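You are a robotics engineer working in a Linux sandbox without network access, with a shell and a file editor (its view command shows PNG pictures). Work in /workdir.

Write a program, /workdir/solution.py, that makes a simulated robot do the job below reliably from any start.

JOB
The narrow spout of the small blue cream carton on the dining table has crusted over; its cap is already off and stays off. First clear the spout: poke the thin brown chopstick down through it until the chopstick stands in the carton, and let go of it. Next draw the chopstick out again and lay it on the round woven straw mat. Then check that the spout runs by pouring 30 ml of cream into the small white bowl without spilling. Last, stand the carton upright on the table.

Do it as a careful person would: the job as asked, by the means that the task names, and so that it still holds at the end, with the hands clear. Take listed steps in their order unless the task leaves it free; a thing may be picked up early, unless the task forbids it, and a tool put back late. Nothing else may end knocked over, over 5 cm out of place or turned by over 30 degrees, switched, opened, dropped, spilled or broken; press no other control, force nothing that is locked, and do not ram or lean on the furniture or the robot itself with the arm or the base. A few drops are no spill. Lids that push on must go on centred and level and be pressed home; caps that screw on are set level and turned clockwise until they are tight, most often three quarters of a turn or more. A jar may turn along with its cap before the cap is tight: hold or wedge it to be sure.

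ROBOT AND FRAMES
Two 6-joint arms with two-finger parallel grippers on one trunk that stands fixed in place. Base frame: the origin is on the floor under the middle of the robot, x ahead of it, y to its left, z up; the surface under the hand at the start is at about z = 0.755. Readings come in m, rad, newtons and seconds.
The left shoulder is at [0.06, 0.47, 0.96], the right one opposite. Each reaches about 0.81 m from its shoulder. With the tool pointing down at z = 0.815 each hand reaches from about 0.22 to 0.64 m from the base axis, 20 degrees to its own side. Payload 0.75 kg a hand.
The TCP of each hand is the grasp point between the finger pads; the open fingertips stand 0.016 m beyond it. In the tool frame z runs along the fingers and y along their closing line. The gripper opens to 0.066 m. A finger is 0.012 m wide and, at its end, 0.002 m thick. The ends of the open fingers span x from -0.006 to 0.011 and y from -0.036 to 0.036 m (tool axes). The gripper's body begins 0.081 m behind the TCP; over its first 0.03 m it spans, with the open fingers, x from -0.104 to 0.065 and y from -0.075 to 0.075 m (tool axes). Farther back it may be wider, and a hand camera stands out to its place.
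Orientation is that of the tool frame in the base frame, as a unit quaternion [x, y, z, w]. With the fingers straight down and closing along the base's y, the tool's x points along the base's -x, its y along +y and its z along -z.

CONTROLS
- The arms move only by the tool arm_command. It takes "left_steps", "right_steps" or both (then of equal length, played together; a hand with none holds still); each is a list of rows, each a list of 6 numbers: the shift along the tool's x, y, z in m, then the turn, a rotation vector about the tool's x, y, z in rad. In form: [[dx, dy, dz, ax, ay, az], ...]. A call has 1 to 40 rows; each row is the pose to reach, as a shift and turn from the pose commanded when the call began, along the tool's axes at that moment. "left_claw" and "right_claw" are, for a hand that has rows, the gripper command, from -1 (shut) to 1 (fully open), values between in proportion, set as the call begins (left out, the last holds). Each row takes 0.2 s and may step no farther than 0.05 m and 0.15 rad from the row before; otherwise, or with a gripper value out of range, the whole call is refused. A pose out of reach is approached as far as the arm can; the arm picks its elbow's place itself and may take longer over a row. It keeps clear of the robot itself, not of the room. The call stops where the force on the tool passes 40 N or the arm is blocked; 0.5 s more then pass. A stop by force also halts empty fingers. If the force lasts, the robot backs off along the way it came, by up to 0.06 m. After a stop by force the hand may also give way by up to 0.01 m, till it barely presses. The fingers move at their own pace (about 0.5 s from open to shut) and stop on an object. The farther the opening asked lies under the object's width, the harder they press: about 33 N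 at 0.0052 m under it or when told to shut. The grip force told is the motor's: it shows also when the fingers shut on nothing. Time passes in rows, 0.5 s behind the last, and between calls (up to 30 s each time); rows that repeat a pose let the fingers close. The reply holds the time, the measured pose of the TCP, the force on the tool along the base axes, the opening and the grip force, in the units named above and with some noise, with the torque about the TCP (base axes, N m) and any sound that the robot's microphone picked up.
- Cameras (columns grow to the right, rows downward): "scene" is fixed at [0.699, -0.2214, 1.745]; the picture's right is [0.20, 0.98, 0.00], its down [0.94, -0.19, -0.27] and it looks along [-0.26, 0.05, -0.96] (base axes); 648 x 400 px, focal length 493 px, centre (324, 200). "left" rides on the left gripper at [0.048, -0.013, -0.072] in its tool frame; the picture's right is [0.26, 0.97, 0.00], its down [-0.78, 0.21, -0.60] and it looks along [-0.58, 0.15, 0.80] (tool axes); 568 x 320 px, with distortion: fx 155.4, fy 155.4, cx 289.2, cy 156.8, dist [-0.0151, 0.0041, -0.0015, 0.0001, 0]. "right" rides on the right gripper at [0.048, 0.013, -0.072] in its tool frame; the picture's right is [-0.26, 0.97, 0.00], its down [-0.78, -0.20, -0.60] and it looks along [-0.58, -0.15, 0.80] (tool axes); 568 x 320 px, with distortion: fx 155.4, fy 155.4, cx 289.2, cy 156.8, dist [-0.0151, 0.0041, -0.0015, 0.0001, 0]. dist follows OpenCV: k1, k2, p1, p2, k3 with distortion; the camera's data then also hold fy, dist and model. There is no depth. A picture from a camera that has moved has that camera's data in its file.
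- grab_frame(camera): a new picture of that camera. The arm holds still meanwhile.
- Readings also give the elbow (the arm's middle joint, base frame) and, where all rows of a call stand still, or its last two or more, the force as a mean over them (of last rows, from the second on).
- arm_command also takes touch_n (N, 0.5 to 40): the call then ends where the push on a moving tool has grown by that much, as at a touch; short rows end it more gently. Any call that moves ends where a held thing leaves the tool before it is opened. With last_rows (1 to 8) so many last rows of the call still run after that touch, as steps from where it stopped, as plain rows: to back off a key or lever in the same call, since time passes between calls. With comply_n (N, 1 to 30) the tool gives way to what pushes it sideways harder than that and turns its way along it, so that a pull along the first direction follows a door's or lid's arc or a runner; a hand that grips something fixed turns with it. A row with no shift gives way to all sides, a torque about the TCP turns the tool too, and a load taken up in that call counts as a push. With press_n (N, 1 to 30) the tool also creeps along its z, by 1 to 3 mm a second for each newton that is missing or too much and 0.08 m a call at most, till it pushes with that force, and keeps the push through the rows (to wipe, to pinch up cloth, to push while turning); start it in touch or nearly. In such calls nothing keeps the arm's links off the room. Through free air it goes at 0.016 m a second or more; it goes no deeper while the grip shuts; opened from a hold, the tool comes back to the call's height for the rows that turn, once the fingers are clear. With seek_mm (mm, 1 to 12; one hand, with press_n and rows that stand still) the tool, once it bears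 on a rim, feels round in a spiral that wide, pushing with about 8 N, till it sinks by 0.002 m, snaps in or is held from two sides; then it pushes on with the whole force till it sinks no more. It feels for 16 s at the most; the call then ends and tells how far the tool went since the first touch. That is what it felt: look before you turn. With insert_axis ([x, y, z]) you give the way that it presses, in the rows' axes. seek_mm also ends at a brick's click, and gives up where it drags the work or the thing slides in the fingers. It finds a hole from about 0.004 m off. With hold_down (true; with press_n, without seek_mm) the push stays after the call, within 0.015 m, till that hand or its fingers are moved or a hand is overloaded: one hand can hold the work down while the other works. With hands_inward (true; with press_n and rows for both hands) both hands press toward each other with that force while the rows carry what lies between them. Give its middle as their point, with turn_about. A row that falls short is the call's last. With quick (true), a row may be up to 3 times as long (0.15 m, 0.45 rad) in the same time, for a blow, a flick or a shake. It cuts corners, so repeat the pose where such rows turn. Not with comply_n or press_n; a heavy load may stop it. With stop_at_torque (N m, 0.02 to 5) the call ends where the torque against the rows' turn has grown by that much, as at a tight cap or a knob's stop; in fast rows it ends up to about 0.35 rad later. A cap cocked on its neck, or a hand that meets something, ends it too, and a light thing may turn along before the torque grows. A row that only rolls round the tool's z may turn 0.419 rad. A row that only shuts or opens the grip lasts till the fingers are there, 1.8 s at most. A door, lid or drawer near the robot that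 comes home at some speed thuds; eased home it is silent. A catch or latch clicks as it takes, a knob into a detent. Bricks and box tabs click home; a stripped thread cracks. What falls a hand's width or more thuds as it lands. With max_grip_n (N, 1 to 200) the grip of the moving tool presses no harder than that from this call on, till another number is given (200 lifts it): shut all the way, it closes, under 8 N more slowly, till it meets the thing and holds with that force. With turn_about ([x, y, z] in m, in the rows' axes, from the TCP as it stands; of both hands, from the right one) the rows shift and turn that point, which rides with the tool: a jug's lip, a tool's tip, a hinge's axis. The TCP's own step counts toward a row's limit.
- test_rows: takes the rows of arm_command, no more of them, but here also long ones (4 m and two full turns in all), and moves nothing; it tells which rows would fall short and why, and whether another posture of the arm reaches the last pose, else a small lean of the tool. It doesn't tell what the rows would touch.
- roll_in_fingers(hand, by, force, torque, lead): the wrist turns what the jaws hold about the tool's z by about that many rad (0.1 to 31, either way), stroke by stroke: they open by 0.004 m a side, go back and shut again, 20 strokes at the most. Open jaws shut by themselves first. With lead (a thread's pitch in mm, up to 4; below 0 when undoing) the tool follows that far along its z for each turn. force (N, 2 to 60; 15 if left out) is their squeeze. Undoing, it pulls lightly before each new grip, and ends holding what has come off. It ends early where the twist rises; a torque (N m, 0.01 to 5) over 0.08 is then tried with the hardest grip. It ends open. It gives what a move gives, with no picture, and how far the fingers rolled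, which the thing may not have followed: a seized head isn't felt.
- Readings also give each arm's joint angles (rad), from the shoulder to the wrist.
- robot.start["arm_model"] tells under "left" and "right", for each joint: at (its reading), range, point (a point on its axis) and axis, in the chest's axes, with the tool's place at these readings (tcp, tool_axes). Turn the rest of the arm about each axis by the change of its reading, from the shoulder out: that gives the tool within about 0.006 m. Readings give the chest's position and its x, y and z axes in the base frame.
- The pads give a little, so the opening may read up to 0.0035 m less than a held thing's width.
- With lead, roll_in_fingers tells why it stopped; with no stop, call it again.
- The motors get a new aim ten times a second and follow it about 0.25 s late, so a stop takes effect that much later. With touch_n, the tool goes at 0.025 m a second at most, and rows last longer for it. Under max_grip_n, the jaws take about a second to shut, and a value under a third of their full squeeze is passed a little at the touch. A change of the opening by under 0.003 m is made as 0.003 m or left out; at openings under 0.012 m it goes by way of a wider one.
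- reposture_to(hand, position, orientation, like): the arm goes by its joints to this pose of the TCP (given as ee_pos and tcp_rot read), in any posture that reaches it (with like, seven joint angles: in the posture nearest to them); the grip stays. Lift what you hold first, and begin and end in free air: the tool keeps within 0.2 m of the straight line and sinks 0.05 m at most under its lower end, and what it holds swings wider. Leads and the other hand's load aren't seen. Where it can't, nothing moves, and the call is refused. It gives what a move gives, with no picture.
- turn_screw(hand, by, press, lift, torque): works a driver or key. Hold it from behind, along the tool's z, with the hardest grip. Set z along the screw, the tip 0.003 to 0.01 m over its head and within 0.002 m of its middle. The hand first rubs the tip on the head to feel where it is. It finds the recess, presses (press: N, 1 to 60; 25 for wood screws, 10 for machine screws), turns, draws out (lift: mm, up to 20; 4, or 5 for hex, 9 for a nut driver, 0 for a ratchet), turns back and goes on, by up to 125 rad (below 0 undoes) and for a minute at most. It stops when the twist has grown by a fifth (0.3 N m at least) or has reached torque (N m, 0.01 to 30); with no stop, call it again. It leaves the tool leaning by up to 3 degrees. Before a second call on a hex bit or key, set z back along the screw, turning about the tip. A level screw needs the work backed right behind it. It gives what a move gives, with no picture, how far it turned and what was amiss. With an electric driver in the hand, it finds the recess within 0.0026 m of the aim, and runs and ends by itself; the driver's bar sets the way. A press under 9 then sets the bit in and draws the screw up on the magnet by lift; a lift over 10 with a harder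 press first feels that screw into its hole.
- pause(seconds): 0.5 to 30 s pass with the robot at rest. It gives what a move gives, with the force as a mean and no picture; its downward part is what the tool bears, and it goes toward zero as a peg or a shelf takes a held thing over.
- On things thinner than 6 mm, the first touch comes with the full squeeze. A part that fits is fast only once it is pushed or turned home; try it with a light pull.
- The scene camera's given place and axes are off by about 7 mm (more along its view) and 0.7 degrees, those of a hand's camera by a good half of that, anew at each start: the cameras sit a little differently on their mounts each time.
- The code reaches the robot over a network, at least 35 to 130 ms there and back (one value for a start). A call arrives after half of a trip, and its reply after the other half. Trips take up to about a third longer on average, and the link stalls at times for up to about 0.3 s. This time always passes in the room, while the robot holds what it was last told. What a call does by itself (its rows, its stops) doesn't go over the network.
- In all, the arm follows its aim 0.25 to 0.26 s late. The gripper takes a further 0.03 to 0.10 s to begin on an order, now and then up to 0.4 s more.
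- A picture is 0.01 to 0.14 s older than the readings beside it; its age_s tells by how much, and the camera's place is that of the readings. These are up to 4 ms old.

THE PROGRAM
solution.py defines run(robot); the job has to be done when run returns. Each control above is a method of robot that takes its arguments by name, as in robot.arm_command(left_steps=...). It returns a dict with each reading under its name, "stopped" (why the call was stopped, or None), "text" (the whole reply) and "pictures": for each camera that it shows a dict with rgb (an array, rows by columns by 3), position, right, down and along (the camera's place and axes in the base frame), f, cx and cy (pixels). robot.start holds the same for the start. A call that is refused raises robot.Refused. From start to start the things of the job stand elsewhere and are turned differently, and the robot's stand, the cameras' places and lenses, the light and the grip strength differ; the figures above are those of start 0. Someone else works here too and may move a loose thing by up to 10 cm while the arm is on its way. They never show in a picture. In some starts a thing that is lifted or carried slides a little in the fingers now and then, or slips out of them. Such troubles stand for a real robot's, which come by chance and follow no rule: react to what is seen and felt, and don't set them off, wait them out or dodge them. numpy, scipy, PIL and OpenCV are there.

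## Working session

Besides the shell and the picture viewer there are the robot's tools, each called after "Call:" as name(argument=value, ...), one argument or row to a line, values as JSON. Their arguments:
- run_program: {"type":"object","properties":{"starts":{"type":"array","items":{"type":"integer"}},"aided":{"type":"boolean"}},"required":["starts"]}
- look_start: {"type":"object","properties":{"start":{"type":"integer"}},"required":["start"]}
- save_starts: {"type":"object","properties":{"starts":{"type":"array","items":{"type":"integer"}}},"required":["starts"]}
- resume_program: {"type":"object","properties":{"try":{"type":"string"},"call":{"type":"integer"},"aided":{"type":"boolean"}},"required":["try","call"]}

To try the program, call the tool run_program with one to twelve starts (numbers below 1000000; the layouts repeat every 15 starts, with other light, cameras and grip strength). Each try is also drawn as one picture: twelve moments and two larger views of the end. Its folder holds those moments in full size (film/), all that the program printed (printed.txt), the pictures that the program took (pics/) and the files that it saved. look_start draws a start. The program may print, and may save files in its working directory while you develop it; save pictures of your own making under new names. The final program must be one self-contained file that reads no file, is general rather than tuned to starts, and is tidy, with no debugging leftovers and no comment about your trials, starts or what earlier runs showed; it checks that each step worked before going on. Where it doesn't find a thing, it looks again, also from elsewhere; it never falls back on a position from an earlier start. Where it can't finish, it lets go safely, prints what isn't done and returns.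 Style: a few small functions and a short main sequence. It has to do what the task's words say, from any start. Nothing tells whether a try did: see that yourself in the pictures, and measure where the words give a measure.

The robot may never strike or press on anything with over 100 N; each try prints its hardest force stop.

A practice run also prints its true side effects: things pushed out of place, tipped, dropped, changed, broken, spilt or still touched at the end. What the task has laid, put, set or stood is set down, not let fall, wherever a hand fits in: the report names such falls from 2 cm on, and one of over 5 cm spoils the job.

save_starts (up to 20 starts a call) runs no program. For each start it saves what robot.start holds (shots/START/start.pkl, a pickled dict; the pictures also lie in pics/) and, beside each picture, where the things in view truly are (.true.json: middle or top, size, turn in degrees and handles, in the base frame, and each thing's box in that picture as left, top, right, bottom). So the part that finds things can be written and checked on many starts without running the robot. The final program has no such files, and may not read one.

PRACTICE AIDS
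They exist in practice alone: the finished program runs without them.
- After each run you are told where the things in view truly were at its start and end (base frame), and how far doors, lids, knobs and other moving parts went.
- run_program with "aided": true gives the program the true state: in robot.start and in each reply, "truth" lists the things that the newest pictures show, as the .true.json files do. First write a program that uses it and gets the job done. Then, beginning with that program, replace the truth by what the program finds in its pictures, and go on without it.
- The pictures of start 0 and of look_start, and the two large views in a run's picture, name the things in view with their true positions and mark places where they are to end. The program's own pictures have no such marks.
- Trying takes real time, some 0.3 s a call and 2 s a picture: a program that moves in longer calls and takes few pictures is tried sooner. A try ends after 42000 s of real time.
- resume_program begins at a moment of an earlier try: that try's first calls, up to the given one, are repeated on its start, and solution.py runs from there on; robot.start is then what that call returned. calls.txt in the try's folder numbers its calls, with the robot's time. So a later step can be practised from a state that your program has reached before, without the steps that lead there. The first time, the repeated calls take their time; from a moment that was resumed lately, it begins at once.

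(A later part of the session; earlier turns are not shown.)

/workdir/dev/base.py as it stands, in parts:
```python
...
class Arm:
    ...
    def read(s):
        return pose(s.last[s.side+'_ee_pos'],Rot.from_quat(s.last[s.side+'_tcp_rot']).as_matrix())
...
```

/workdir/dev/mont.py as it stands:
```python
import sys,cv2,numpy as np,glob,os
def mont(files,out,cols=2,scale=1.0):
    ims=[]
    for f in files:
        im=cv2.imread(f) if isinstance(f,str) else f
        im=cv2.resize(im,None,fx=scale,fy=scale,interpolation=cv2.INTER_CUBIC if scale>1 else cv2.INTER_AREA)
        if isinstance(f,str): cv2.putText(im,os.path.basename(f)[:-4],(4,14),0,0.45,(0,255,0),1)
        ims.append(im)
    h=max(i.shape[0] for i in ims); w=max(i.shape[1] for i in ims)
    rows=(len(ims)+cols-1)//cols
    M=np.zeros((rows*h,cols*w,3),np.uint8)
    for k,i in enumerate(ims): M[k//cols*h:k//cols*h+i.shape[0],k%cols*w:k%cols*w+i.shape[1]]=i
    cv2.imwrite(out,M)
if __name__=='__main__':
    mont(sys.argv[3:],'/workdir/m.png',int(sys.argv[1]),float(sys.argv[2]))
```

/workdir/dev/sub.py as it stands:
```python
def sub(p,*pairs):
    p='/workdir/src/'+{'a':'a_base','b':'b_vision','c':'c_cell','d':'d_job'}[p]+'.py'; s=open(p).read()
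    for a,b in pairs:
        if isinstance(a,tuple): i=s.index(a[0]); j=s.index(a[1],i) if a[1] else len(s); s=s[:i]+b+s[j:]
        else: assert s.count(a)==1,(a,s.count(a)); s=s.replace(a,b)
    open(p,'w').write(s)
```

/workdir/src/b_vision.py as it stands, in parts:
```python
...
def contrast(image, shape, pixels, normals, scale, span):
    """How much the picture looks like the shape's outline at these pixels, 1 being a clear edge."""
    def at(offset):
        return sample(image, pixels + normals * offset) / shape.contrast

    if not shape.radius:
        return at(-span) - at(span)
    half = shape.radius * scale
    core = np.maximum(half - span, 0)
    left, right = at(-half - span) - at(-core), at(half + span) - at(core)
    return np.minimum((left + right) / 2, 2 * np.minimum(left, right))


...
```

```bash
cd /workdir; cat src/d_job.py; cat dev/wrap.py; cat dev/sub.py; cat dev/off.py
```

```text
# ------------------------------------------------------------------------------- taking and leaving

TABLE_SPOTS = grid(np.arange(0.38, 0.63, 0.04), np.arange(-0.5, 0, 0.04), [TABLE])


def approach(cell, plans, look, touch):
    """Go to where the best plan begins and look from there, until the plan suits what is seen."""
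    arm = cell.right
    plan = cell.choose(arm, plans(), touch)
    for _ in range(4):
        cell.travel(arm, plan.q)
        look()
        plan = cell.choose(arm, plans(), touch)
        if np.abs(plan.q - arm.q).max() < 0.25:
            cell.way_out = plan.path[0]
            return plan.path
    raise Failure('things keep changing their places')


def take(cell, name, plans, opening, newtons):
    """Grip a thing and carry it clear. A plan leads from afar to near it, to the grip and on."""
    arm = cell.right
    arm.grip(opening)
    afar, near, grip, *onward = approach(cell, plans, lambda: cell.find(name, 'right', 'scene', 'left'),
                                         (name, 'table'))
    arm.reach(afar, near)
    grip = move(cell.confirm(name, cell.look('right', 'scene', 'left'))) @ grip
    arm.reach(grip, pace=0.6)
    arm.grip(0, newtons)
    if arm.opening < LEAST_WIDTH[name]:
        raise Failure(f'the fingers missed the {name}')
    hold = inv(grip) @ cell.poses[name]
    cell.load, cell.origin, cell.hold = name, cell.poses[name], hold @ turn(X, pi * (hold[:3, 2] @ hold[:3, 3] > 0))
    cell.way_out = onward[-1]
    arm.follow(*onward, pace=0.7)
    cell.way_out = None


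def leave(cell, path, opening):
    """Lower the held thing to its place, let go and back away. A path leads from afar there and away."""
    arm, (afar, place, *away) = cell.right, path
    arm.reach(afar, move(0.008 * Z) @ place, pace=0.7)
    arm.follow(place, pace=0.2)
    cell.feel()
    cell.load, cell.way_out = None, away[0]
    arm.grip(opening)
    arm.follow(*away, pace=0.7)
    cell.way_out = None


# ---------------------------------------------------------------------------------------- chopstick
# Its pose has z toward the gripped end; slant is its long part's angle from the fingers, away from the camera.

def level_grip(heading, slant):
    """The turn of the tool in which a chopstick held at a slant lies level, pointing along a heading."""
    return aim(heading, abs(slant), pi * (slant < 0))


def threaded(cell, stick, way, out):
    """A chopstick turned to lie along a way through the spout, its tip that far out of it."""
    pose = swing(stick[:3, 2], way) @ stick
    pose[:3, 3] = cell.poses['carton'][:3, 3] + SPOUT * Z + (out + STICK_HALF) * way / norm(way)
    return pose


def off_spout(cell):
    """How far the chopstick's axis passes from the middle of the spout."""
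    return norm((inv(cell.poses['stick']) @ cell.poses['carton'] @ [0, 0, SPOUT, 1])[:2])


def stands(cell):
    stick = cell.poses['stick']
    return stick[2, 2] > 0.9 and off_spout(cell) < 0.012 and stick[2, 3] < TABLE + SPOUT


def lying_grips(cell, slants):
    """Plans to pick up the lying chopstick near one end, at the first slant that will do."""
    for end, (rank, slant), along in product((0, pi), enumerate(radians(slants)), (0.085, 0.065)):
        stick = cell.poses['stick'] @ turn(X, end)
        point = stick[:3, 3] + along * stick[:3, 2]
        point[2] = TABLE + STICK_RADIUS + MAT_TOP * (cell.from_mat(point) < MAT_RADIUS)
        depth = 0.016 - (STICK_RADIUS - 0.006 * abs(np.cos(slant))) / abs(np.sin(slant))
        grip = move(point) @ level_grip(bearing(-stick[:3, 2]), slant) @ move(-depth * Z)
        afar = move(0.13 * Z) @ grip
        yield Plan(0.15 * rank + 5 * (0.085 - along), [afar, move(0.025 * Z) @ grip, grip, afar])


def standing_grips(cell):
    """Plans to take the standing chopstick by its top and draw it out, leaning it toward the shoulder."""
    stick = cell.poses['stick']
    outward = bearing(stick[:3, 3] - cell.right.shoulder)
    leaning = aim(outward, radians(-105))[:3, 2]
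    drawn = [threaded(cell, stick, stick[:3, 2] + share * (leaning - stick[:3, 2]), out)
             for share, out in ((0.3, -0.08), (0.65, -0.03), (1, 0.03))]
    for pitch, aside in product((50, 40, 30), range(-60, 61, 10)):
        grip = (move(stick[:3, 3] + 0.09 * stick[:3, 2]) @ swing(Z, stick[:3, 2])
                @ aim(outward + radians(aside), radians(pitch), pi) @ move(-0.007 * Z))
        yield Plan((50 - pitch) / 60 + abs(aside) / 300, [grip @ move(-0.07 * Z), grip @ move(-0.03 * Z), grip,
                                                         *drawn @ inv(stick) @ grip])


def poke_plans(cell):
    """Plans to lower the held chopstick through the spout to the carton's floor and back away."""
    for spin in np.arange(0, 2 * pi, pi / 12):
        afar, place = (threaded(cell, turn(Z, spin), Z, out) @ inv(cell.hold)
                       for out in (0.05, CARTON_FLOOR + 0.002 - SPOUT))
        yield Plan(0, [afar, place, place @ move(-0.06 * Z)])


def lay_plans(cell, spots, cost):
    """Plans to lay the held chopstick level on one of the spots; cost rates where its ends come to lie."""
    slant = np.arctan2(cell.hold[0, 2], -cell.hold[2, 2])
    for spot, heading in product(spots, np.arange(0, 2 * pi, pi / 18)):
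        tool = level_grip(heading, slant)
        stick, fingers = tool @ cell.hold, carried(tool, FINGER_BALLS)
        place = move(spot - [*stick[:2, 3], (fingers[:, 2] - fingers[:, 3]).min() - 0.001]) @ tool
        away = place @ move(-0.03 * Z)
        yield Plan(cost(spot + np.outer([-STICK_HALF, STICK_HALF], stick[:3, 2])),
                   [move(0.1 * Z) @ place, place, away, move(0.08 * Z) @ away])


def mat_plans(cell):
    def cost(ends):
        return 2 * cell.from_mat(ends.mean(0)) + 20 * max(0, *(cell.from_mat(end) - 0.13 for end in ends))

    middle = cell.poses['mat'][:3, 3] + MAT_TOP * Z
    inward = aim(bearing(cell.right.shoulder - middle), 0)[:3, 2]
    return lay_plans(cell, middle + np.outer([0, 0.01, 0.02, 0.03, 0.05, 0.07, 0.1], inward), cost)


def watch_spout(cell):
    """Look at the carton and the held chopstick from two sides with the left hand's camera."""
    views = []
    for heading in (-45, -85):
        target = move(cell.poses['carton'][:3, 3] + (SPOUT - 0.04) * Z)
        posts = [Plan(abs(aside) / 150 + abs(distance - 0.18),
                      [target @ aim(radians(heading + aside), radians(pitch)) @ move([-0.048, 0, -distance])])
                 for aside, pitch, distance in product(range(-30, 31, 10), (25, 35), (0.18, 0.23, 0.29, 0.36, 0.45))]
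        cell.travel(cell.left, cell.choose(cell.left, posts).q)
        views += cell.look('left')
    views += cell.look('scene')
    if not cell.locate('carton', views):
        cell.find('carton', 'scene')
    elif not cell.track(views, ends=True):
        raise Failure('the chopstick does not show in the hand')


def lower_stick(cell, out):
    """Hold the chopstick upright with its tip that far over the spout; gives how far it is seen to miss."""
    cell.right.reach(threaded(cell, cell.poses['stick'], Z, out) @ inv(cell.hold), pace=0.6)
    views = cell.look('left', 'scene')
    cell.confirm('carton', views)
    return off_spout(cell) if cell.track(views, ends=out > 0) else np.inf


def poke_spout(cell):
    """stand the chopstick in the carton"""
    if not cell.load:
        cell.find('stick', 'scene', 'left', 'right')
        if stands(cell):
            return
        cell.park(cell.left)
        take(cell, 'stick', lambda: lying_grips(cell, (-90, -110, -70, -130)), 0.034, 200)
    approach(cell, lambda: poke_plans(cell), lambda: watch_spout(cell), ('carton',))
    if not any(lower_stick(cell, 0.015) < 0.003 for _ in range(3)) or lower_stick(cell, -0.02) > 0.008:
        raise Failure('the chopstick misses the spout')
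    place = threaded(cell, cell.poses['stick'], Z, CARTON_FLOOR + 0.002 - SPOUT) @ inv(cell.hold)
    leave(cell, [cell.right.tool(), place, place @ move(-0.06 * Z)], FULL_OPENING)
    cell.robot.pause(seconds=1)
    cell.find('stick', 'left', 'right', 'scene')
    if not stands(cell):
        raise Failure('the chopstick does not stand in the carton')


def lay_stick(cell):
    """draw the chopstick out and lay it on the mat"""
    def look():
        cell.find('mat', 'scene', 'left', 'right')
        cell.track(cell.look('scene', 'left'))

    if not cell.load:
        cell.find('stick', 'scene', 'left', 'right')
        take(cell, 'stick', lambda: standing_grips(cell) if stands(cell) else lying_grips(cell, (45, 65, -90)),
             0.05, 200)
        cell.track(cell.look('left', 'scene'))
    cell.park(cell.left)
    leave(cell, approach(cell, lambda: mat_plans(cell), look, ('table',)), 0.03)
    cell.park(cell.right)
    cell.find('stick', 'scene', 'left', 'right')
    if cell.poses['stick'][2, 3] > TABLE + 0.02 or cell.from_mat(cell.poses['stick'][:3, 3]) > 0.11:
        raise Failure('the chopstick does not lie on the mat')


# ------------------------------------------------------------------------------------------- carton

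# The cream in the bowl: ml, and the height and radius of its surface.
POOL = np.array([[0, 0.007, 0.015], [4, 0.0115, 0.019], [13, 0.0165, 0.027], [20, 0.0203, 0.031],
                 [28, 0.0226, 0.0327], [38, 0.025, 0.0344], [51, 0.0284, 0.0356], [80, 0.035, 0.0372]])
DRY_TILT, LAST_TILT = radians(66), radians(102)
ML_PER_RAD = 550


def roll_for(tool, hold, tilt):
    """The roll of the hand that gives the held carton a tilt."""
    rolls = np.linspace(0.9, -0.9, 91)
    return np.interp(tilt, np.arccos((tool @ turn(Z, rolls) @ hold)[:, 2, 2]), rolls)


def pour_paths(cell, hold):
    """Ways to pour, each with its cost: the tool with the carton upright beside the bowl, then with the
    spout over the bowl at the least and the greatest tilt. The hand's camera looks into the bowl."""
    bowl = cell.poses['bowl'][:3, 3]
    for aside, swerve in product(range(-40, 61, 10), (0, -25, 25)):
        heading = bearing(bowl - cell.right.shoulder) + radians(aside)
        upright, way = turn(Z, heading - bearing(inv(hold)[:3, 2])), aim(heading + radians(70), 0)[:3, 2]
        beside = move(bowl - 0.105 * way + 0.05 * Z) @ turn(Z, radians(swerve)) @ upright @ inv(hold)
        level = move(bowl + 0.094 * Z) @ turn(np.cross(Z, way), radians(88)) @ upright @ move(-SPOUT * Z) @ inv(hold)
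        tipped = level @ turn(Z, roll_for(level, hold, [DRY_TILT, LAST_TILT]))
        yield abs(aside) / 400 + abs(swerve) / 300, [beside, *tipped]


def carton_grips(cell):
    """Plans to take the carton by two sides near its top, such that the hand can go on to pour."""
    carton = cell.poses['carton']
    for face, pitch in product(range(4), (15, 28, 40)):
        grip = carton @ turn(Z, face * pi / 2) @ move(0.1 * Z) @ aim(0, radians(pitch), pi)
        near = grip @ move(-0.06 * Z)
        for cost, later in pour_paths(cell, inv(grip) @ carton):
            yield Plan(cost + (pitch - 15) / 100, [move(0.05 * Z) @ near, near, grip, move(0.05 * Z) @ grip], later)


def carry_to_bowl(cell):
    """Carry the carton to where it stands upright beside the bowl; gives the pose in which to begin."""
    arm = cell.right
    for _ in range(4):
        cell.find('bowl', 'scene', 'right', 'left')
        cell.track(cell.look('right'))
        here, plans = arm.tool(), []
        for cost, (beside, *later) in pour_paths(cell, cell.hold):
            plans.append(Plan(cost, [here, beside], later))
            plans.append(Plan(cost + 0.2, [here, move(0.03 * Z) @ here, move(0.03 * Z) @ beside, beside], later))
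        plan = cell.choose(arm, plans, ('table',), [arm.flip])
        there = norm(gap(here, plan.path[-1])[:3]) < 0.02
        arm.follow(*plan.path[-1 if there else 1:], pace=0.7)
        if there:
            return plan.later[0]
    raise Failure('the bowl keeps changing its place')


def gauge(cell, wait):
    """The ml of cream that the hand's camera sees in the bowl, by the size of its bright surface."""
    view, = cell.look('right', wait=wait)
    cell.track([view])
    seen, bowl = cell.settle('bowl', [view], cell.poses['bowl'], np.array([0.01, 0.01, 0.002, 0, 0, 0]))
    cell.poses['bowl'] = move(TABLE * Z - bowl[2, 3] * Z) @ bowl
    if seen < SEEN or norm((bowl - cell.poses['carton'] @ move(SPOUT * Z))[:2, 3]) > 0.025:
        raise Failure('the bowl is not under the spout')
    radii, rises = grid(np.arange(0.015, 0.037, 0.0002), np.arange(-0.003, 0.0031, 0.0005)).T
    middles = bowl[:3, 3] + np.outer(np.interp(radii, POOL[:, 2], POOL[:, 1]) + rises, Z)
    image, spokes = view.tinted('bowl', (0.33, 0.33, 0.33)), ring(1, 0, 72)[:, 0]
    inside, outside = (sample(image, view.project(middles[:, None] + (radii + step)[:, None, None] * spokes, view.eye()))
                       for step in (-0.0006, 0.0006))
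    edge = np.nansum(np.clip(inside - outside, -8, 8), 1) / (np.isfinite(inside - outside).sum(1) + 10)
    return np.interp(radii[edge.argmax()], POOL[:, 2], POOL[:, 0]) if edge.max() > 3.5 else 0


def tip(cell, tilt, seconds):
    """Tilt the carton by the wrist alone and let some time pass; gives the ml then seen in the bowl."""
    arm = cell.right
    arm.roll(arm.q[5] + roll_for(arm.tool(), cell.hold, tilt))
    return gauge(cell, seconds)


def pour_cream(cell):
    """pour 30 ml of cream into the bowl"""
    arm = cell.right
    if not cell.load:
        cell.park(cell.left)
        for name in ('carton', 'bowl'):
            cell.find(name, 'scene', 'left', 'right')
        take(cell, 'carton', lambda: carton_grips(cell), FULL_OPENING, 14)
    begin = carry_to_bowl(cell)
    cell.way_out = arm.tool()
    arm.reach(begin)
    while tip(cell, cell.tilt, 1.5) < 4 and cell.tilt < LAST_TILT:
        cell.tilt += radians(1.5)
    while cell.tilt < LAST_TILT:
        for _ in range(3):
            if tip(cell, cell.tilt, 1) > 0.6 * WANTED_ML:
                break
        poured = tip(cell, cell.tilt - radians(7), 3)
        if poured > WANTED_ML - 2.5:
            tip(cell, DRY_TILT, 1)
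            arm.follow(cell.way_out)
            cell.way_out = None
            return
        cell.tilt += (WANTED_ML - poured) / ML_PER_RAD
    raise Failure('too little cream comes out of the spout')


def set_down_plans(cell):
    """Plans to stand the held carton where it came from, or else on another free spot."""
    here = cell.right.tool()
    for spot in [cell.origin[:3, 3], *TABLE_SPOTS]:
        place = move(spot - cell.origin[:3, 3] - 0.001 * Z) @ cell.origin @ inv(cell.hold)
        away = place @ move(-0.06 * Z)
        if cell.from_mat(spot) > MAT_RADIUS + 0.03 or np.allclose(spot, cell.origin[:3, 3]):
            for rise in (0, 0.03):
                over = [move(rise * Z) @ here, move((0.05 + rise) * Z) @ place]
                yield Plan(norm(spot - cell.origin[:3, 3]) + 5 * rise, [here, *over, place, away, move(0.05 * Z) @ away])


def stand_carton(cell):
    """stand the carton upright on the table"""
    arm = cell.right
    if cell.load:
        for _ in range(2):
            cell.track(cell.look('right'))
            _, *over, place, near, afar = cell.choose(arm, set_down_plans(cell), ('table',), [arm.flip]).path
            arm.follow(*over, pace=0.7)
        cell.way_out = over[-1]
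        leave(cell, [over[-1], place, near, afar], FULL_OPENING)
    cell.find('carton', 'right', 'scene', 'left')
    cell.park(arm)


# ------------------------------------------------------------------------------------------ the job

def recover(cell):
    """After a failure, take the right hand out of any tight spot and open it if it is empty."""
    arm = cell.right
    with suppress(Failure):
        cell.look(wait=1)
    if not cell.load:
        arm.grip(max(arm.opening, 0.034))
    way_out, cell.way_out = cell.way_out, None
    if way_out is not None:
        arm.follow(way_out, pace=0.7)


def attempt(cell, step):
    """Carry out a step, beginning anew after a failure. Gives the last failure, or None once it is done."""
    trouble = None
    for _ in range(5):
        try:
            if trouble:
                recover(cell)
            step(cell)
            return None
        except (Failure, cell.robot.Refused) as failure:
            trouble = failure
    return trouble


def let_go(cell):
    """Put down whatever is still held and take both hands away."""
    recover(cell)
    if cell.load == 'carton':
        stand_carton(cell)
    elif cell.load:
        leave(cell, approach(cell, lambda: lay_plans(cell, TABLE_SPOTS[::3], lambda ends: 0), cell.feel, ('table',)), 0.03)
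    for arm in cell.arms.values():
        cell.park(arm)


def find_things(cell):
    """find the things on the table"""
    cell.survey()


def run(robot):
    cell = Cell(robot)
    cell.tilt = DRY_TILT
    steps = [find_things, poke_spout, lay_stick, pour_cream, stand_carton]
    for done, step in enumerate(steps):
        trouble = attempt(cell, step)
        if trouble:
            attempt(cell, let_go)
            print(f'Gave up: {trouble}. Not done:', '; '.join(step.__doc__ for step in steps[done:]))
            return


# ---- dev wrapper
import pickle as _pk, traceback as _tb, time as _tm
np.set_printoptions(precision=4, suppress=True, linewidth=170)
_run = run
_CASES, _OUT = [], []
def _say(*a, loud=False):
    _OUT.append(' '.join(map(str, a)))
    if loud: print(_OUT[-1][:150])
class _Rec:
    def __init__(s, robot):
        s._r = robot; s.start = robot.start; s.Refused = robot.Refused; s.log = []; s.truth = {}
        for t in robot.start.get('truth') or []: s.truth[t['name']] = t
    def __getattr__(s, name):
        def call(**kw):
            try: r = getattr(s._r, name)(**kw)
            except s._r.Refused as e:
                s.log.append((name, kw, None)); _say(len(s.log), 'REFUSED', name, e, loud=True); raise
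            s.log.append((name, kw, r))
            if r.get('stopped'): _say(len(s.log), 'STOPPED', r['stopped'], loud=True)
            for t in r.get('truth') or []: s.truth[t['name']] = t
            return r
        return call
def run(robot):
    rec = _Rec(robot)
    try: _run(rec)
    except Exception: _tb.print_exc(); _say(_tb.format_exc())
    _say('cpu', _tm.process_time(), 'calls', len(rec.log))
    _pk.dump((rec.start, rec.log, _CASES), open('log.pkl', 'wb')); open('verbose.txt', 'w').write('\n'.join(_OUT) + '\n')
_init = View.__init__
def _vinit(s, cell, camera): _init(s, cell, camera); s.call = len(cell.robot.log)
View.__init__ = _vinit
def _case(c, kind, name, views):
    _CASES.append(dict(kind=kind, name=name, call=len(c.robot.log), views=[(v.call, v.camera, v.postures) for v in views], poses=dict(c.poses), load=c.load, hold=c.hold,
                       errors={k: e.copy() for k, e in c.errors.items()}, truth=dict(c.robot.truth)))
_STEPS = ('poke_spout', 'lay_stick', 'pour_cream', 'stand_carton', 'find_things', 'let_go')
def _spy(cls, name, fmt, pre=None):
    f = getattr(cls, name) if isinstance(cls, type) else cls[name]
    def g(*a, **k):
        if pre: pre(*a)
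        try: r = f(*a, **k)
        except Failure as e:
            if name in _STEPS: _say(len(a[0].robot.log), 'FAILURE', name, e, loud=True)
            raise
        t = fmt(r, *a)
        if t: _say(len(a[0].robot.log), name, t)
        return r
    g.__doc__ = f.__doc__
    if isinstance(cls, type): setattr(cls, name, g)
    else: cls[name] = g
_NM = {'mat': 'woven place mat', 'bowl': 'ramekin', 'carton': 'heavy cream carton', 'stick': 'chopstick', 'cap': 'lid'}
def _tr(c, n, p):
    t = c.robot.truth.get(_NM[n])
    if not t: return ''
    mid = p[:3, 3] + p[:3, 2] * {'mat': .002, 'bowl': .021, 'carton': .0665, 'stick': 0, 'cap': .0055}[n]
    return 'err %s tilt %s' % (((mid - t['centre']) * 1e3).round(0), t.get('tilt'))
_spy(Cell, 'locate', lambda r, *a: None, lambda c, n, v, *a: _case(c, 'locate', n, v))
_spy(Cell, 'track', lambda r, *a: None, lambda c, v, *a: _case(c, 'track', c.load, v))
_spy(Cell, 'settle', lambda r, c, n, v, *a: None if (n != 'stick' and len(v) == 1 and r[0] > .35) else '%s %.2f %s z %s %s' % (n, r[0], r[1][:3, 3], r[1][:3, 2].round(2), _tr(c, n, r[1])))
_spy(Cell, 'choose', lambda r, c, arm, *a: '%s cost %.2f q %s' % (arm.side, r.cost, r.q.round(2)))
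_spy(globals(), 'lower_stick', lambda r, c, o: 'out %.3f miss %.4f hold %s %s' % (o, r, c.hold[:3, 3], c.hold[:3, 2]))
_spy(globals(), 'take', lambda r, c, n, *a: '%s width %.4f' % (n, c.right.opening))
_spy(globals(), 'tip', lambda r, c, t, s: 'to %.1f is %.1f ml %.1f t %.0f' % (np.degrees(t), np.degrees(np.arccos(c.poses['carton'][2, 2])), r, c.right.reading['t']))
for _n in _STEPS: _spy(globals(), _n, lambda r, c: 'DONE t %.0f' % c.right.reading['t'])
def sub(p,*pairs):
    p='/workdir/src/'+{'a':'a_base','b':'b_vision','c':'c_cell','d':'d_job'}[p]+'.py'; s=open(p).read()
    for a,b in pairs:
        if isinstance(a,tuple): i=s.index(a[0]); j=s.index(a[1],i) if a[1] else len(s); s=s[:i]+b+s[j:]
        else: assert s.count(a)==1,(a,s.count(a)); s=s.replace(a,b)
    open(p,'w').write(s)
import sys,json,pickle,time,glob,os
import numpy as np
sys.path.insert(0,'/workdir/dev')
from mont import mont
for f in sorted(glob.glob('/workdir/src/*.py')): exec(compile(open(f).read(),f,'exec'))
np.set_printoptions(precision=2,suppress=True,linewidth=180)
def layout(s):
    T={t['name']:t for t in json.load(open(f'/workdir/shots/{s%15}/pics/000_scene.true.json'))['things']}
    P={}
    for n,k in (('mat','woven place mat'),('bowl','ramekin'),('carton','heavy cream carton'),('stick','chopstick'),('cap','lid')):
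        if k not in T: continue
        t=T[k]; P[n]=move([*t['centre'][:2],TABLE])@turn(Z,radians(t['yaw']))
    P['stick']=P['stick']@move(.003*Z)@turn(X,pi/2)
    return P
class Feed:
    def __init__(s,start): s.start=start
    def grab_frame(s,camera): return s.r
def load(run):
    st,log=pickle.load(open(f'/workdir/runs/{run}/log.pkl','rb'))[:2]
    f=Feed(st); cell=Cell(f); views=[]
    for i,(name,kw,r) in enumerate(log):
        if r is None: continue
        if name=='grab_frame':
            f.r=r; v=View(cell,kw['camera']); v.raw=r['pictures'][kw['camera']]; v.call=i+1; v.truth=r.get('truth'); views.append(v)
        else: cell.reading.update(r)
    return cell,views,log
def show(v,poses=None,S=2,mask='mat'):
    im=np.clip(v.rgb[:,:,::-1],0,255).copy()
    if mask: im[np.isnan(v.tinted(mask))]+=(0,0,50)
    im=cv2.resize(np.clip(im,0,255).astype(np.uint8),None,fx=S,fy=S,interpolation=cv2.INTER_CUBIC)
    for n,P in (poses or v.cell.poses).items():
        px,nr,sc=v.trace(SHAPES[n],P[None]); vt=votes(v,n,P[None],.0015)[0]
        for p,w in zip(px[:,0].T,vt):
            if np.isfinite(w): cv2.circle(im,tuple((((p+.5)*S-.5)*16).astype(int)),int(12*S),(0,255,0) if w>0 else (255,0,255),-1,cv2.LINE_AA,4)
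    cv2.putText(im,f'{v.camera} {getattr(v,"call","")}',(4,16),0,.55,(0,255,255),1)
    return im
def compare(cell,P):
    ns=[n for n in ('mat','bowl','carton','cap','stick') if n in cell.poses and n in P]
    A=np.array([cell.poses[n][:2,3] for n in ns]); B=np.array([P[n][:2,3] for n in ns])
    a,b=A[:3]-A[:3].mean(0),B[:3]-B[:3].mean(0); ang=np.arctan2((a[:,0]*b[:,1]-a[:,1]*b[:,0]).sum(),(a*b).sum())
    R=turn(Z,ang)[:2,:2]; E=((A-A[:3].mean(0))@R.T+B[:3].mean(0)-B)*1e3
    yaw=(np.degrees(bearing(cell.poses['carton'][:,0])+ang-bearing(P['carton'][:,0]))+45)%90-45
    sy=(np.degrees(bearing(cell.poses['stick'][:,2])+ang-bearing(P['stick'][:,2]))+90)%180-90 if 'stick' in ns else 0
    return ' '.join(f'{n} {e[0]:.1f},{e[1]:.1f}' for n,e in zip(ns,E))+f' cyaw {yaw:.1f} syaw {sy:.1f} gauge {np.degrees(ang):.1f}'
NM={'mat':'woven place mat','bowl':'ramekin','carton':'heavy cream carton','stick':'chopstick','cap':'lid'}
def cases(run,name=None,kind=None,calls=None):
    st,log,C=pickle.load(open(f'{run}/log.pkl','rb')); f=Feed(st)
    for c in C:
        if (name and c['name']!=name) or (kind and c['kind']!=kind) or (calls and c['call'] not in calls): continue
        cell=Cell(f); cell.poses=dict(c['poses']); cell.load,cell.hold=c['load'],c['hold']
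        for k,e in c['errors'].items(): cell.errors[k][:]=e
        pass
        V=[]
        for call,cam,post in c['views']:
            f.r=log[call-1][2]; cell.reading.update(lastr(log,call)); v=View(cell,cam); v.call=call; V.append(v)
        cell.reading.update(lastr(log,c['call']))
        yield c,cell,V
def crop(v,pose,name='stick',size=300,mask='stick',dots=True):
    px=v.trace(SHAPES[name],pose[None])[0][:,0]; H,W=v.rgb.shape[:2]
    ok=np.isfinite(px[0])&(px[0]>-20)&(px[0]<W+20)&(px[1]>-20)&(px[1]<H+20)
    if not ok.any(): return np.zeros((size,size,3),np.uint8)
    px=px[:,ok]; c=(px.min(1)+px.max(1))/2; h=max((px.max(1)-px.min(1)).max()/2+15,30); S=int(np.clip(size/(2*h)+1,1,5))
    im=show(v,{name:pose} if dots else {name:move([9,9,9])},S,mask)
    im=cv2.resize(cv2.getRectSubPix(im,(int(2*h*S),)*2,tuple(map(float,c*S))),(size,size),interpolation=cv2.INTER_AREA)
    cv2.putText(im,f'{v.camera} {v.call}',(4,14),0,.45,(0,255,255),1); return im
def lastr(log,call): return next((r for n,k,r in log[:call][::-1] if r and n!='grab_frame'),{})
```

```bash
cd /workdir; export OMP_NUM_THREADS=1 OPENBLAS_NUM_THREADS=1; cat dev/t11.py; cat dev/kin.py; python - <<'E'
exec(open('dev/sub.py').read())
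sub('b',("    return np.minimum((left + right) / 2, 2 * np.minimum(left, right))","    return np.where(half > 0.8, np.minimum(left, right), np.nan)"))
E
time python dev/kin.py 2>&1 | tail -20
```

```text
exec(open('/workdir/dev/off.py').read())
# true vs best false support for the stick, for variants of the contrast
def variant(k,asym,minw):
    def contrast(image, shape, pixels, normals, scale, span):
        def at(offset): return sample(image, pixels + normals * offset) / shape.contrast
        if not shape.radius: return at(-span) - at(span)
        half = shape.radius * scale; core = np.maximum(half - span, 0)
        left, right = at(-half - span) - at(-core), at(half + span) - at(core)
        return np.where(half>minw/2,np.minimum((left + right) / 2, k * np.minimum(left, right))-asym*np.abs(left-right),np.nan)
    globals()['contrast']=contrast
VAR=[(2,0,0),(2,0,1.6),(1.3,0,1.6),(1,0,1.6),(2,.25,1.6),(2,.4,1.6)]
for run in sys.argv[1:]:
    cell,V,log=load(run[5:]); cell.calibrate(V[:21][::-1] if V[20].camera=='scene' else V[:21]); E=cell.errors; P0=dict(cell.poses)
    print({k:np.r_[np.degrees(e[:-9]),e[-9:-3]*1e3,np.degrees(e[-3:])].round(1) for k,e in E.items() if k=='left'})
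    for c,cell,V in cases(run,'stick','locate'):
        for k in E: cell.errors[k][:]=E[k]
        for k in ('carton','mat'): cell.poses[k]=P0[k]
        G=cell.poses['carton'][:3,3]-c['truth'][NM['carton']]['centre']; G[2]=0
        t=c['truth']['chopstick']; out=[]
        if t['centre'][2]>.8: T=move(G+t['centre'])
        else: T=move(G+t['centre'])@turn(Z,radians(t['yaw']))@turn(X,pi/2)
        if t['centre'][2]>.8: T=search(V,'stick',spout_places(cell.poses['carton']),.003)
        for var in VAR:
            variant(*var); s,P=cell.settle_loose('stick',V,T); pl=table_places('stick'); pl=pl[norm(pl[:,:2,3]-P[:2,3],axis=1)<.13]
            far=norm((inv(P)@pl@[0,0,.08,1])[:,:2],axis=1)+norm((inv(P)@pl@[0,0,-.08,1])[:,:2],axis=1)>.05
            f,p=cell.settle_loose('stick',V,search(V,'stick',pl[far],.003)); out.append('%.2f/%5.2f %2.0f'%(s,f,norm(P[:3,3]-T[:3,3])*1e3))
        print(run[-3:],c['call'],len(V),'z%.0f'%P[2,2],' | '.join(out))
# kinematic dry run of the whole job with true vision
exec(open('/workdir/dev/off.py').read())
import traceback
ST=pickle.load(open('/workdir/shots/0/start.pkl','rb'))
class Ref(Exception): pass
class Fake:
    Refused=Ref
    def __init__(s,st): s.start=st; s.r=dict(st); s.t=0; s.n=0
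    def pause(s,seconds): s.t+=seconds; return s.r
def setq(arm,q):
    arm.robot.r={**arm.robot.r,arm.side+'_joint angles':np.insert(q*arm.signs,2,0),'stopped':None}; arm.reading.update(arm.robot.r); arm.ordered=arm.q
def jump(self,q): self.robot.t+=2; self.robot.n+=1; setq(self,q)
def play(self,P,**o):
    P=np.array(P); self.robot.t+=.5+.2*len(P); self.robot.n+=1
    rows=gap(self.links(np.vstack([self.ordered,P[:-1]]))[2],self.links(P)[2]); assert norm(rows[:,:3],axis=1).max()<.05 and norm(rows[:,3:],axis=1).max()<.15
    setq(self,P[-1])
def grip(self,opening,newtons=200):
    w=opening if opening else (.054 if newtons<100 else .004)
    self.robot.r={**self.robot.r,self.side+'_gripper_width':w}; self.reading.update(self.robot.r)
Arm.jump=jump; Arm.play=play; Arm.grip=grip; FRICTION=FRICTION*0
def look(self,*c,wait=0): self.feel(); self.robot.n+=len(c); return [None]*len(c)
Cell.look=look; Cell.locate=lambda *a,**k:True; Cell.track=lambda *a,**k:True
def gauge(cell,wait):
    cell.feel(); cell.most=max(getattr(cell,'most',0),np.arccos(cell.poses['carton'][2,2])); return max(0,(cell.most-radians(86))*480)
_choose=Cell.choose; VERB=0
def choose(self,arm,plans,*a,**k):
    t=time.time(); p=_choose(self,arm,plans,*a,**k); self.notes.append((arm.side[0],p.cost,time.time()-t))
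    if VERB: print('   ',arm.side,'cost %.2f'%p.cost,p.q,'%.1fs'%(time.time()-t))
    return p
Cell.choose=choose
def one(s,P=None,steps=(poke_spout,lay_stick,pour_cream,stand_carton)):
    st=pickle.load(open(f'/workdir/shots/{s}/start.pkl','rb')); f=Fake(st); cell=Cell(f); cell.notes=[]; cell.tilt=DRY_TILT
    cell.calibrate=lambda v:cell.poses.update(P or layout(s)); t=time.time(); step=find_things
    try:
        step(cell)
        for step in steps:
            if VERB: print(step.__name__)
            step(cell)
        res='ok'
    except Failure as e:
        res=f'FAIL {step.__name__} {[x.name for x in traceback.extract_tb(e.__traceback__)][2:-1]} {e}'
    return res,'t %.0f n %d cpu %.1f'%(f.t,f.n,time.time()-t),' '.join('%s%.2f'%n[:2] for n in cell.notes)
if __name__=='__main__':
    VERB=len(sys.argv)>1
    for s in (map(int,sys.argv[1:]) if VERB else range(15)): print(s,*one(s))
0 ok t 264 n 229 cpu 1.4 r0.00 r0.00 r0.00 l0.05 l0.00 r0.00 r0.03 r0.03 r0.00 r0.00 r0.05 r0.05 r0.10 r0.05 r0.05 r0.08 r0.00
1 ok t 242 n 214 cpu 1.4 r0.00 r0.00 r0.00 l0.00 l0.00 r0.00 r0.03 r0.03 r0.00 r0.00 r0.10 r0.10 r0.30 r0.10 r0.15 r0.00
2 ok t 264 n 226 cpu 1.7 r0.00 r0.00 r0.00 l0.05 l0.00 r0.00 l0.00 l0.00 r0.00 r0.03 r0.03 r0.02 r0.02 r0.10 r0.10 r0.30 r0.10 r0.15 r0.00
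3 ok t 245 n 215 cpu 1.4 r0.00 r0.00 r0.00 l0.00 l0.00 r0.00 r0.03 r0.03 r0.00 r0.00 r0.05 r0.05 r0.07 r0.05 r0.07 r0.00
4 ok t 239 n 213 cpu 1.4 r0.00 r0.00 r0.00 l0.00 l0.12 r0.00 r0.03 r0.03 r0.00 r0.00 r0.10 r0.10 r0.10 r0.10 r0.00 r0.00
5 ok t 245 n 216 cpu 1.5 r0.00 r0.00 r0.00 l0.00 l0.05 r0.00 r0.03 r0.03 r0.00 r0.00 r0.05 r0.05 r0.25 r0.05 r0.15 r0.00
6 ok t 253 n 221 cpu 1.3 r0.00 r0.00 r0.00 l0.00 l0.00 r0.00 r0.03 r0.03 r0.00 r0.00 r0.05 r0.05 r0.05 r0.05 r0.00 r0.00
7 ok t 279 n 234 cpu 1.8 r0.00 r0.00 r0.00 l0.18 l0.00 r0.00 l0.00 l0.00 r0.00 r0.03 r0.03 r0.25 r0.25 r0.07 r0.07 r0.28 r0.07 r0.15 r0.00
8 ok t 263 n 225 cpu 1.3 r0.00 r0.00 r0.00 l0.00 l0.00 r0.00 r0.03 r0.03 r0.00 r0.00 r0.05 r0.05 r0.05 r0.05 r0.03 r0.00
9 ok t 254 n 220 cpu 1.4 r0.00 r0.00 r0.00 l0.00 l0.00 r0.00 r0.03 r0.03 r0.00 r0.00 r0.05 r0.05 r0.25 r0.05 r0.12 r0.00
10 ok t 254 n 220 cpu 1.5 r0.00 r0.00 r0.00 l0.00 l0.00 r0.00 r0.03 r0.03 r0.00 r0.00 r0.05 r0.05 r0.25 r0.05 r0.15 r0.00
11 ok t 249 n 217 cpu 1.5 r0.00 r0.00 r0.00 l0.00 l0.00 r0.00 r0.03 r0.03 r0.04 r0.04 r0.05 r0.05 r0.25 r0.05 r0.08 r0.00
12 ok t 242 n 216 cpu 1.5 r0.00 r0.00 r0.00 l0.00 l0.05 r0.00 r0.03 r0.03 r0.04 r0.04 r0.11 r0.11 r0.08 r0.11 r0.02 r0.00
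13 ok t 257 n 221 cpu 1.7 r0.00 r0.00 r0.00 l0.00 l0.00 r0.00 r0.03 r0.03 r0.26 r0.26 r0.11 r0.11 r0.31 r0.11 r0.15 r0.00
14 ok t 258 n 227 cpu 1.6 r0.00 r0.00 r0.00 l0.13 l0.00 r0.00 l0.13 l0.00 r0.00 r0.03 r0.03 r0.02 r0.02 r0.05 r0.05 r0.25 r0.05 r0.05 r0.00
real	0m22.948s
user	0m22.479s
sys	0m0.113s
```

```bash
cd /workdir; cat src/*.py dev/wrap.py > solution.py
```

```text
(no output)
```

Call:
run_program(
  starts=[3,13,0,8],
  aided=true,
)

```text
start 3: the program ran to its end; ended at 281 s after 280 calls; force stops 0; side effects: none; picture: runs/017_start3/film.png
truly, at the start (base frame, m): chopstick middle [0.426, -0.323, 0.758], turned 159.0 degrees; woven place mat middle [0.524, 0.1, 0.757], turned 72.0 degrees; heavy cream carton middle [0.405, -0.111, 0.821], turned -177.0 degrees; ramekin middle [0.612, -0.315, 0.776], turned -8.0 degrees; dining table top [0.55, -0.15, 0.755], turned 90.0 degrees; lid middle [0.5, -0.42, 0.76], turned 90.0 degrees
truly, at the end (base frame, m): chopstick middle [0.576, -0.104, 0.758], turned -40.0 degrees; cream carton top [0.405, -0.111, 0.759], turned -177.0 degrees; woven place mat middle [0.524, 0.1, 0.757], turned 72.0 degrees; heavy cream carton middle [0.405, -0.111, 0.821], turned -177.0 degrees; ramekin middle [0.612, -0.315, 0.776], turned -8.0 degrees; dining table top [0.55, -0.15, 0.755], turned 90.0 degrees; lid middle [0.5, -0.42, 0.76], turned 90.0 degrees
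othing moved
218 FAILURE lay_stick the right arm finds no free way
220 REFUSED reposture_to it found no way there; nothing moved
221 REFUSED reposture_to it found no way there; nothing moved
223 REFUSED reposture_to it found no way there; nothing moved
224 REFUSED reposture_to it found no way there; nothing moved
226 REFUSED reposture_to it found no way there; nothing moved
227 REFUSED reposture_to it found no way there; nothing moved
229 REFUSED reposture_to it found no way there; nothing moved
230 REFUSED reposture_to it found no way there; nothing moved
230 FAILURE lay_stick the right arm finds no free way
232 REFUSED reposture_to it found no way there; nothing moved
233 REFUSED reposture_to it found no way there; nothing moved
235 REFUSED reposture_to it found no way there; nothing moved
236 REFUSED reposture_to it found no way there; nothing moved
238 REFUSED reposture_to it found no way there; nothing moved
239 REFUSED reposture_to it found no way there; nothing moved
241 REFUSED reposture_to it found no way there; nothing moved
242 REFUSED reposture_to it found no way there; nothing moved
244 REFUSED reposture_to it found no way there; nothing moved
245 REFUSED reposture_to it found no way there; nothing moved
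245 FAILURE lay_stick the right arm finds no free way
247 REFUSED reposture_to it found no way there; nothing moved
248 REFUSED reposture_to it found no way there; nothing moved
250 REFUSED reposture_to it found no way there; nothing moved
251 REFUSED reposture_to it found no way there; nothing moved
253 REFUSED reposture_to it found no way there; nothing moved
254 REFUSED reposture_to it found no way there; nothing moved
256 REFUSED reposture_to it found no way there; nothing moved
257 REFUSED reposture_to it found no way there; nothing moved
259 REFUSED reposture_to it found no way there; nothing moved
260 REFUSED reposture_to it found no way there; nothing moved
262 REFUSED reposture_to it found no way there; nothing moved
263 REFUSED reposture_to it found no way there; nothing moved
263 FAILURE lay_stick the right arm finds no free way
266 REFUSED reposture_to it found no way there; nothing moved
267 REFUSED reposture_to it found no way there; nothing moved
267 FAILURE lay_stick the right arm finds no free way
269 REFUSED reposture_to it found no way there; nothing moved
Gave up: the right arm finds no free way. Not done: draw the chopstick out and lay it on the mat; pour 30 ml of cream into the bowl; stand the carton upright on the table

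start 13: the program ran to its end; ended at 390 s after 354 calls; force stops 0; side effects: none; picture: runs/017_start13/film.png
truly, at the start (base frame, m): chopstick middle [0.462, -0.327, 0.758], turned -25.0 degrees; woven place mat middle [0.583, 0.206, 0.757], turned -170.0 degrees; heavy cream carton middle [0.596, -0.093, 0.821], turned -2.0 degrees; ramekin middle [0.709, -0.209, 0.776], turned -122.0 degrees; dining table top [0.65, -0.15, 0.755], turned 90.0 degrees; lid middle [0.6, -0.42, 0.76], turned 90.0 degrees
truly, at the end (base frame, m): chopstick middle [0.57, 0.182, 0.762], turned 140.0 degrees; cream carton top [0.592, -0.096, 0.759], turned -2.0 degrees; woven place mat middle [0.583, 0.206, 0.757], turned -170.0 degrees; heavy cream carton middle [0.592, -0.096, 0.821], turned -2.0 degrees; ramekin middle [0.709, -0.209, 0.776], turned -122.0 degrees; dining table top [0.65, -0.15, 0.755], turned 90.0 degrees; lid middle [0.6, -0.42, 0.76], turned 90.0 degrees

start 0: the program ran to its end; ended at 349 s after 272 calls; force stops 0; side effects: none; picture: runs/017_start0/film.png
truly, at the start (base frame, m): chopstick middle [0.433, -0.293, 0.758], turned 137.0 degrees; woven place mat middle [0.505, 0.043, 0.757], turned -36.0 degrees; heavy cream carton middle [0.531, -0.181, 0.821], turned 91.0 degrees; ramekin middle [0.636, -0.379, 0.776], turned -65.0 degrees; dining table top [0.6, -0.15, 0.755], turned 90.0 degrees; lid middle [0.55, -0.42, 0.76], turned 90.0 degrees
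truly, at the end (base frame, m): chopstick middle [0.652, -0.302, 0.758], turned 46.0 degrees; cream carton top [0.531, -0.181, 0.759], turned 91.0 degrees; woven place mat middle [0.505, 0.043, 0.757], turned -36.0 degrees; heavy cream carton middle [0.531, -0.181, 0.821], turned 91.0 degrees; ramekin middle [0.636, -0.379, 0.776], turned -65.0 degrees; dining table top [0.6, -0.15, 0.755], turned 90.0 degrees; lid middle [0.55, -0.42, 0.76], turned 90.0 degrees
179 REFUSED reposture_to it found no way there; nothing moved
223 FAILURE poke_spout the stick is not to be seen
247 FAILURE poke_spout the right arm has no room for its next move
254 FAILURE poke_spout the right arm has no room for its next move
261 FAILURE poke_spout the right arm has no room for its next move
268 FAILURE poke_spout the right arm has no room for its next move
Gave up: the right arm has no room for its next move. Not done: stand the chopstick in the carton; draw the chopstick out and lay it on the mat; pour 30 ml of cream into the bowl; stand the carton upright on the table

start 8: the program ran to its end; ended at 384 s after 342 calls; force stops 0; side effects: none; picture: runs/017_start8/film.png
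truly, at the start (base frame, m): chopstick middle [0.398, -0.224, 0.758], turned -5.0 degrees; cream carton top [0.454, -0.145, 0.759], turned -178.0 degrees; woven place mat middle [0.488, 0.06, 0.757], turned -133.0 degrees; heavy cream carton middle [0.454, -0.145, 0.821], turned -178.0 degrees; ramekin middle [0.643, -0.256, 0.776], turned 17.0 degrees; dining table top [0.55, -0.1, 0.755], turned 90.0 degrees; lid middle [0.5, -0.37, 0.76], turned 90.0 degrees
truly, at the end (base frame, m): chopstick middle [0.488, 0.059, 0.762], turned -61.0 degrees; cream carton top [0.463, -0.146, 0.759], turned -180.0 degrees; woven place mat middle [0.488, 0.06, 0.757], turned -133.0 degrees; heavy cream carton middle [0.463, -0.146, 0.821], turned -180.0 degrees; ramekin middle [0.643, -0.256, 0.776], turned 17.0 degrees; dining table top [0.55, -0.1, 0.755], turned 90.0 degrees; lid middle [0.5, -0.37, 0.76], turned 90.0 degrees
```

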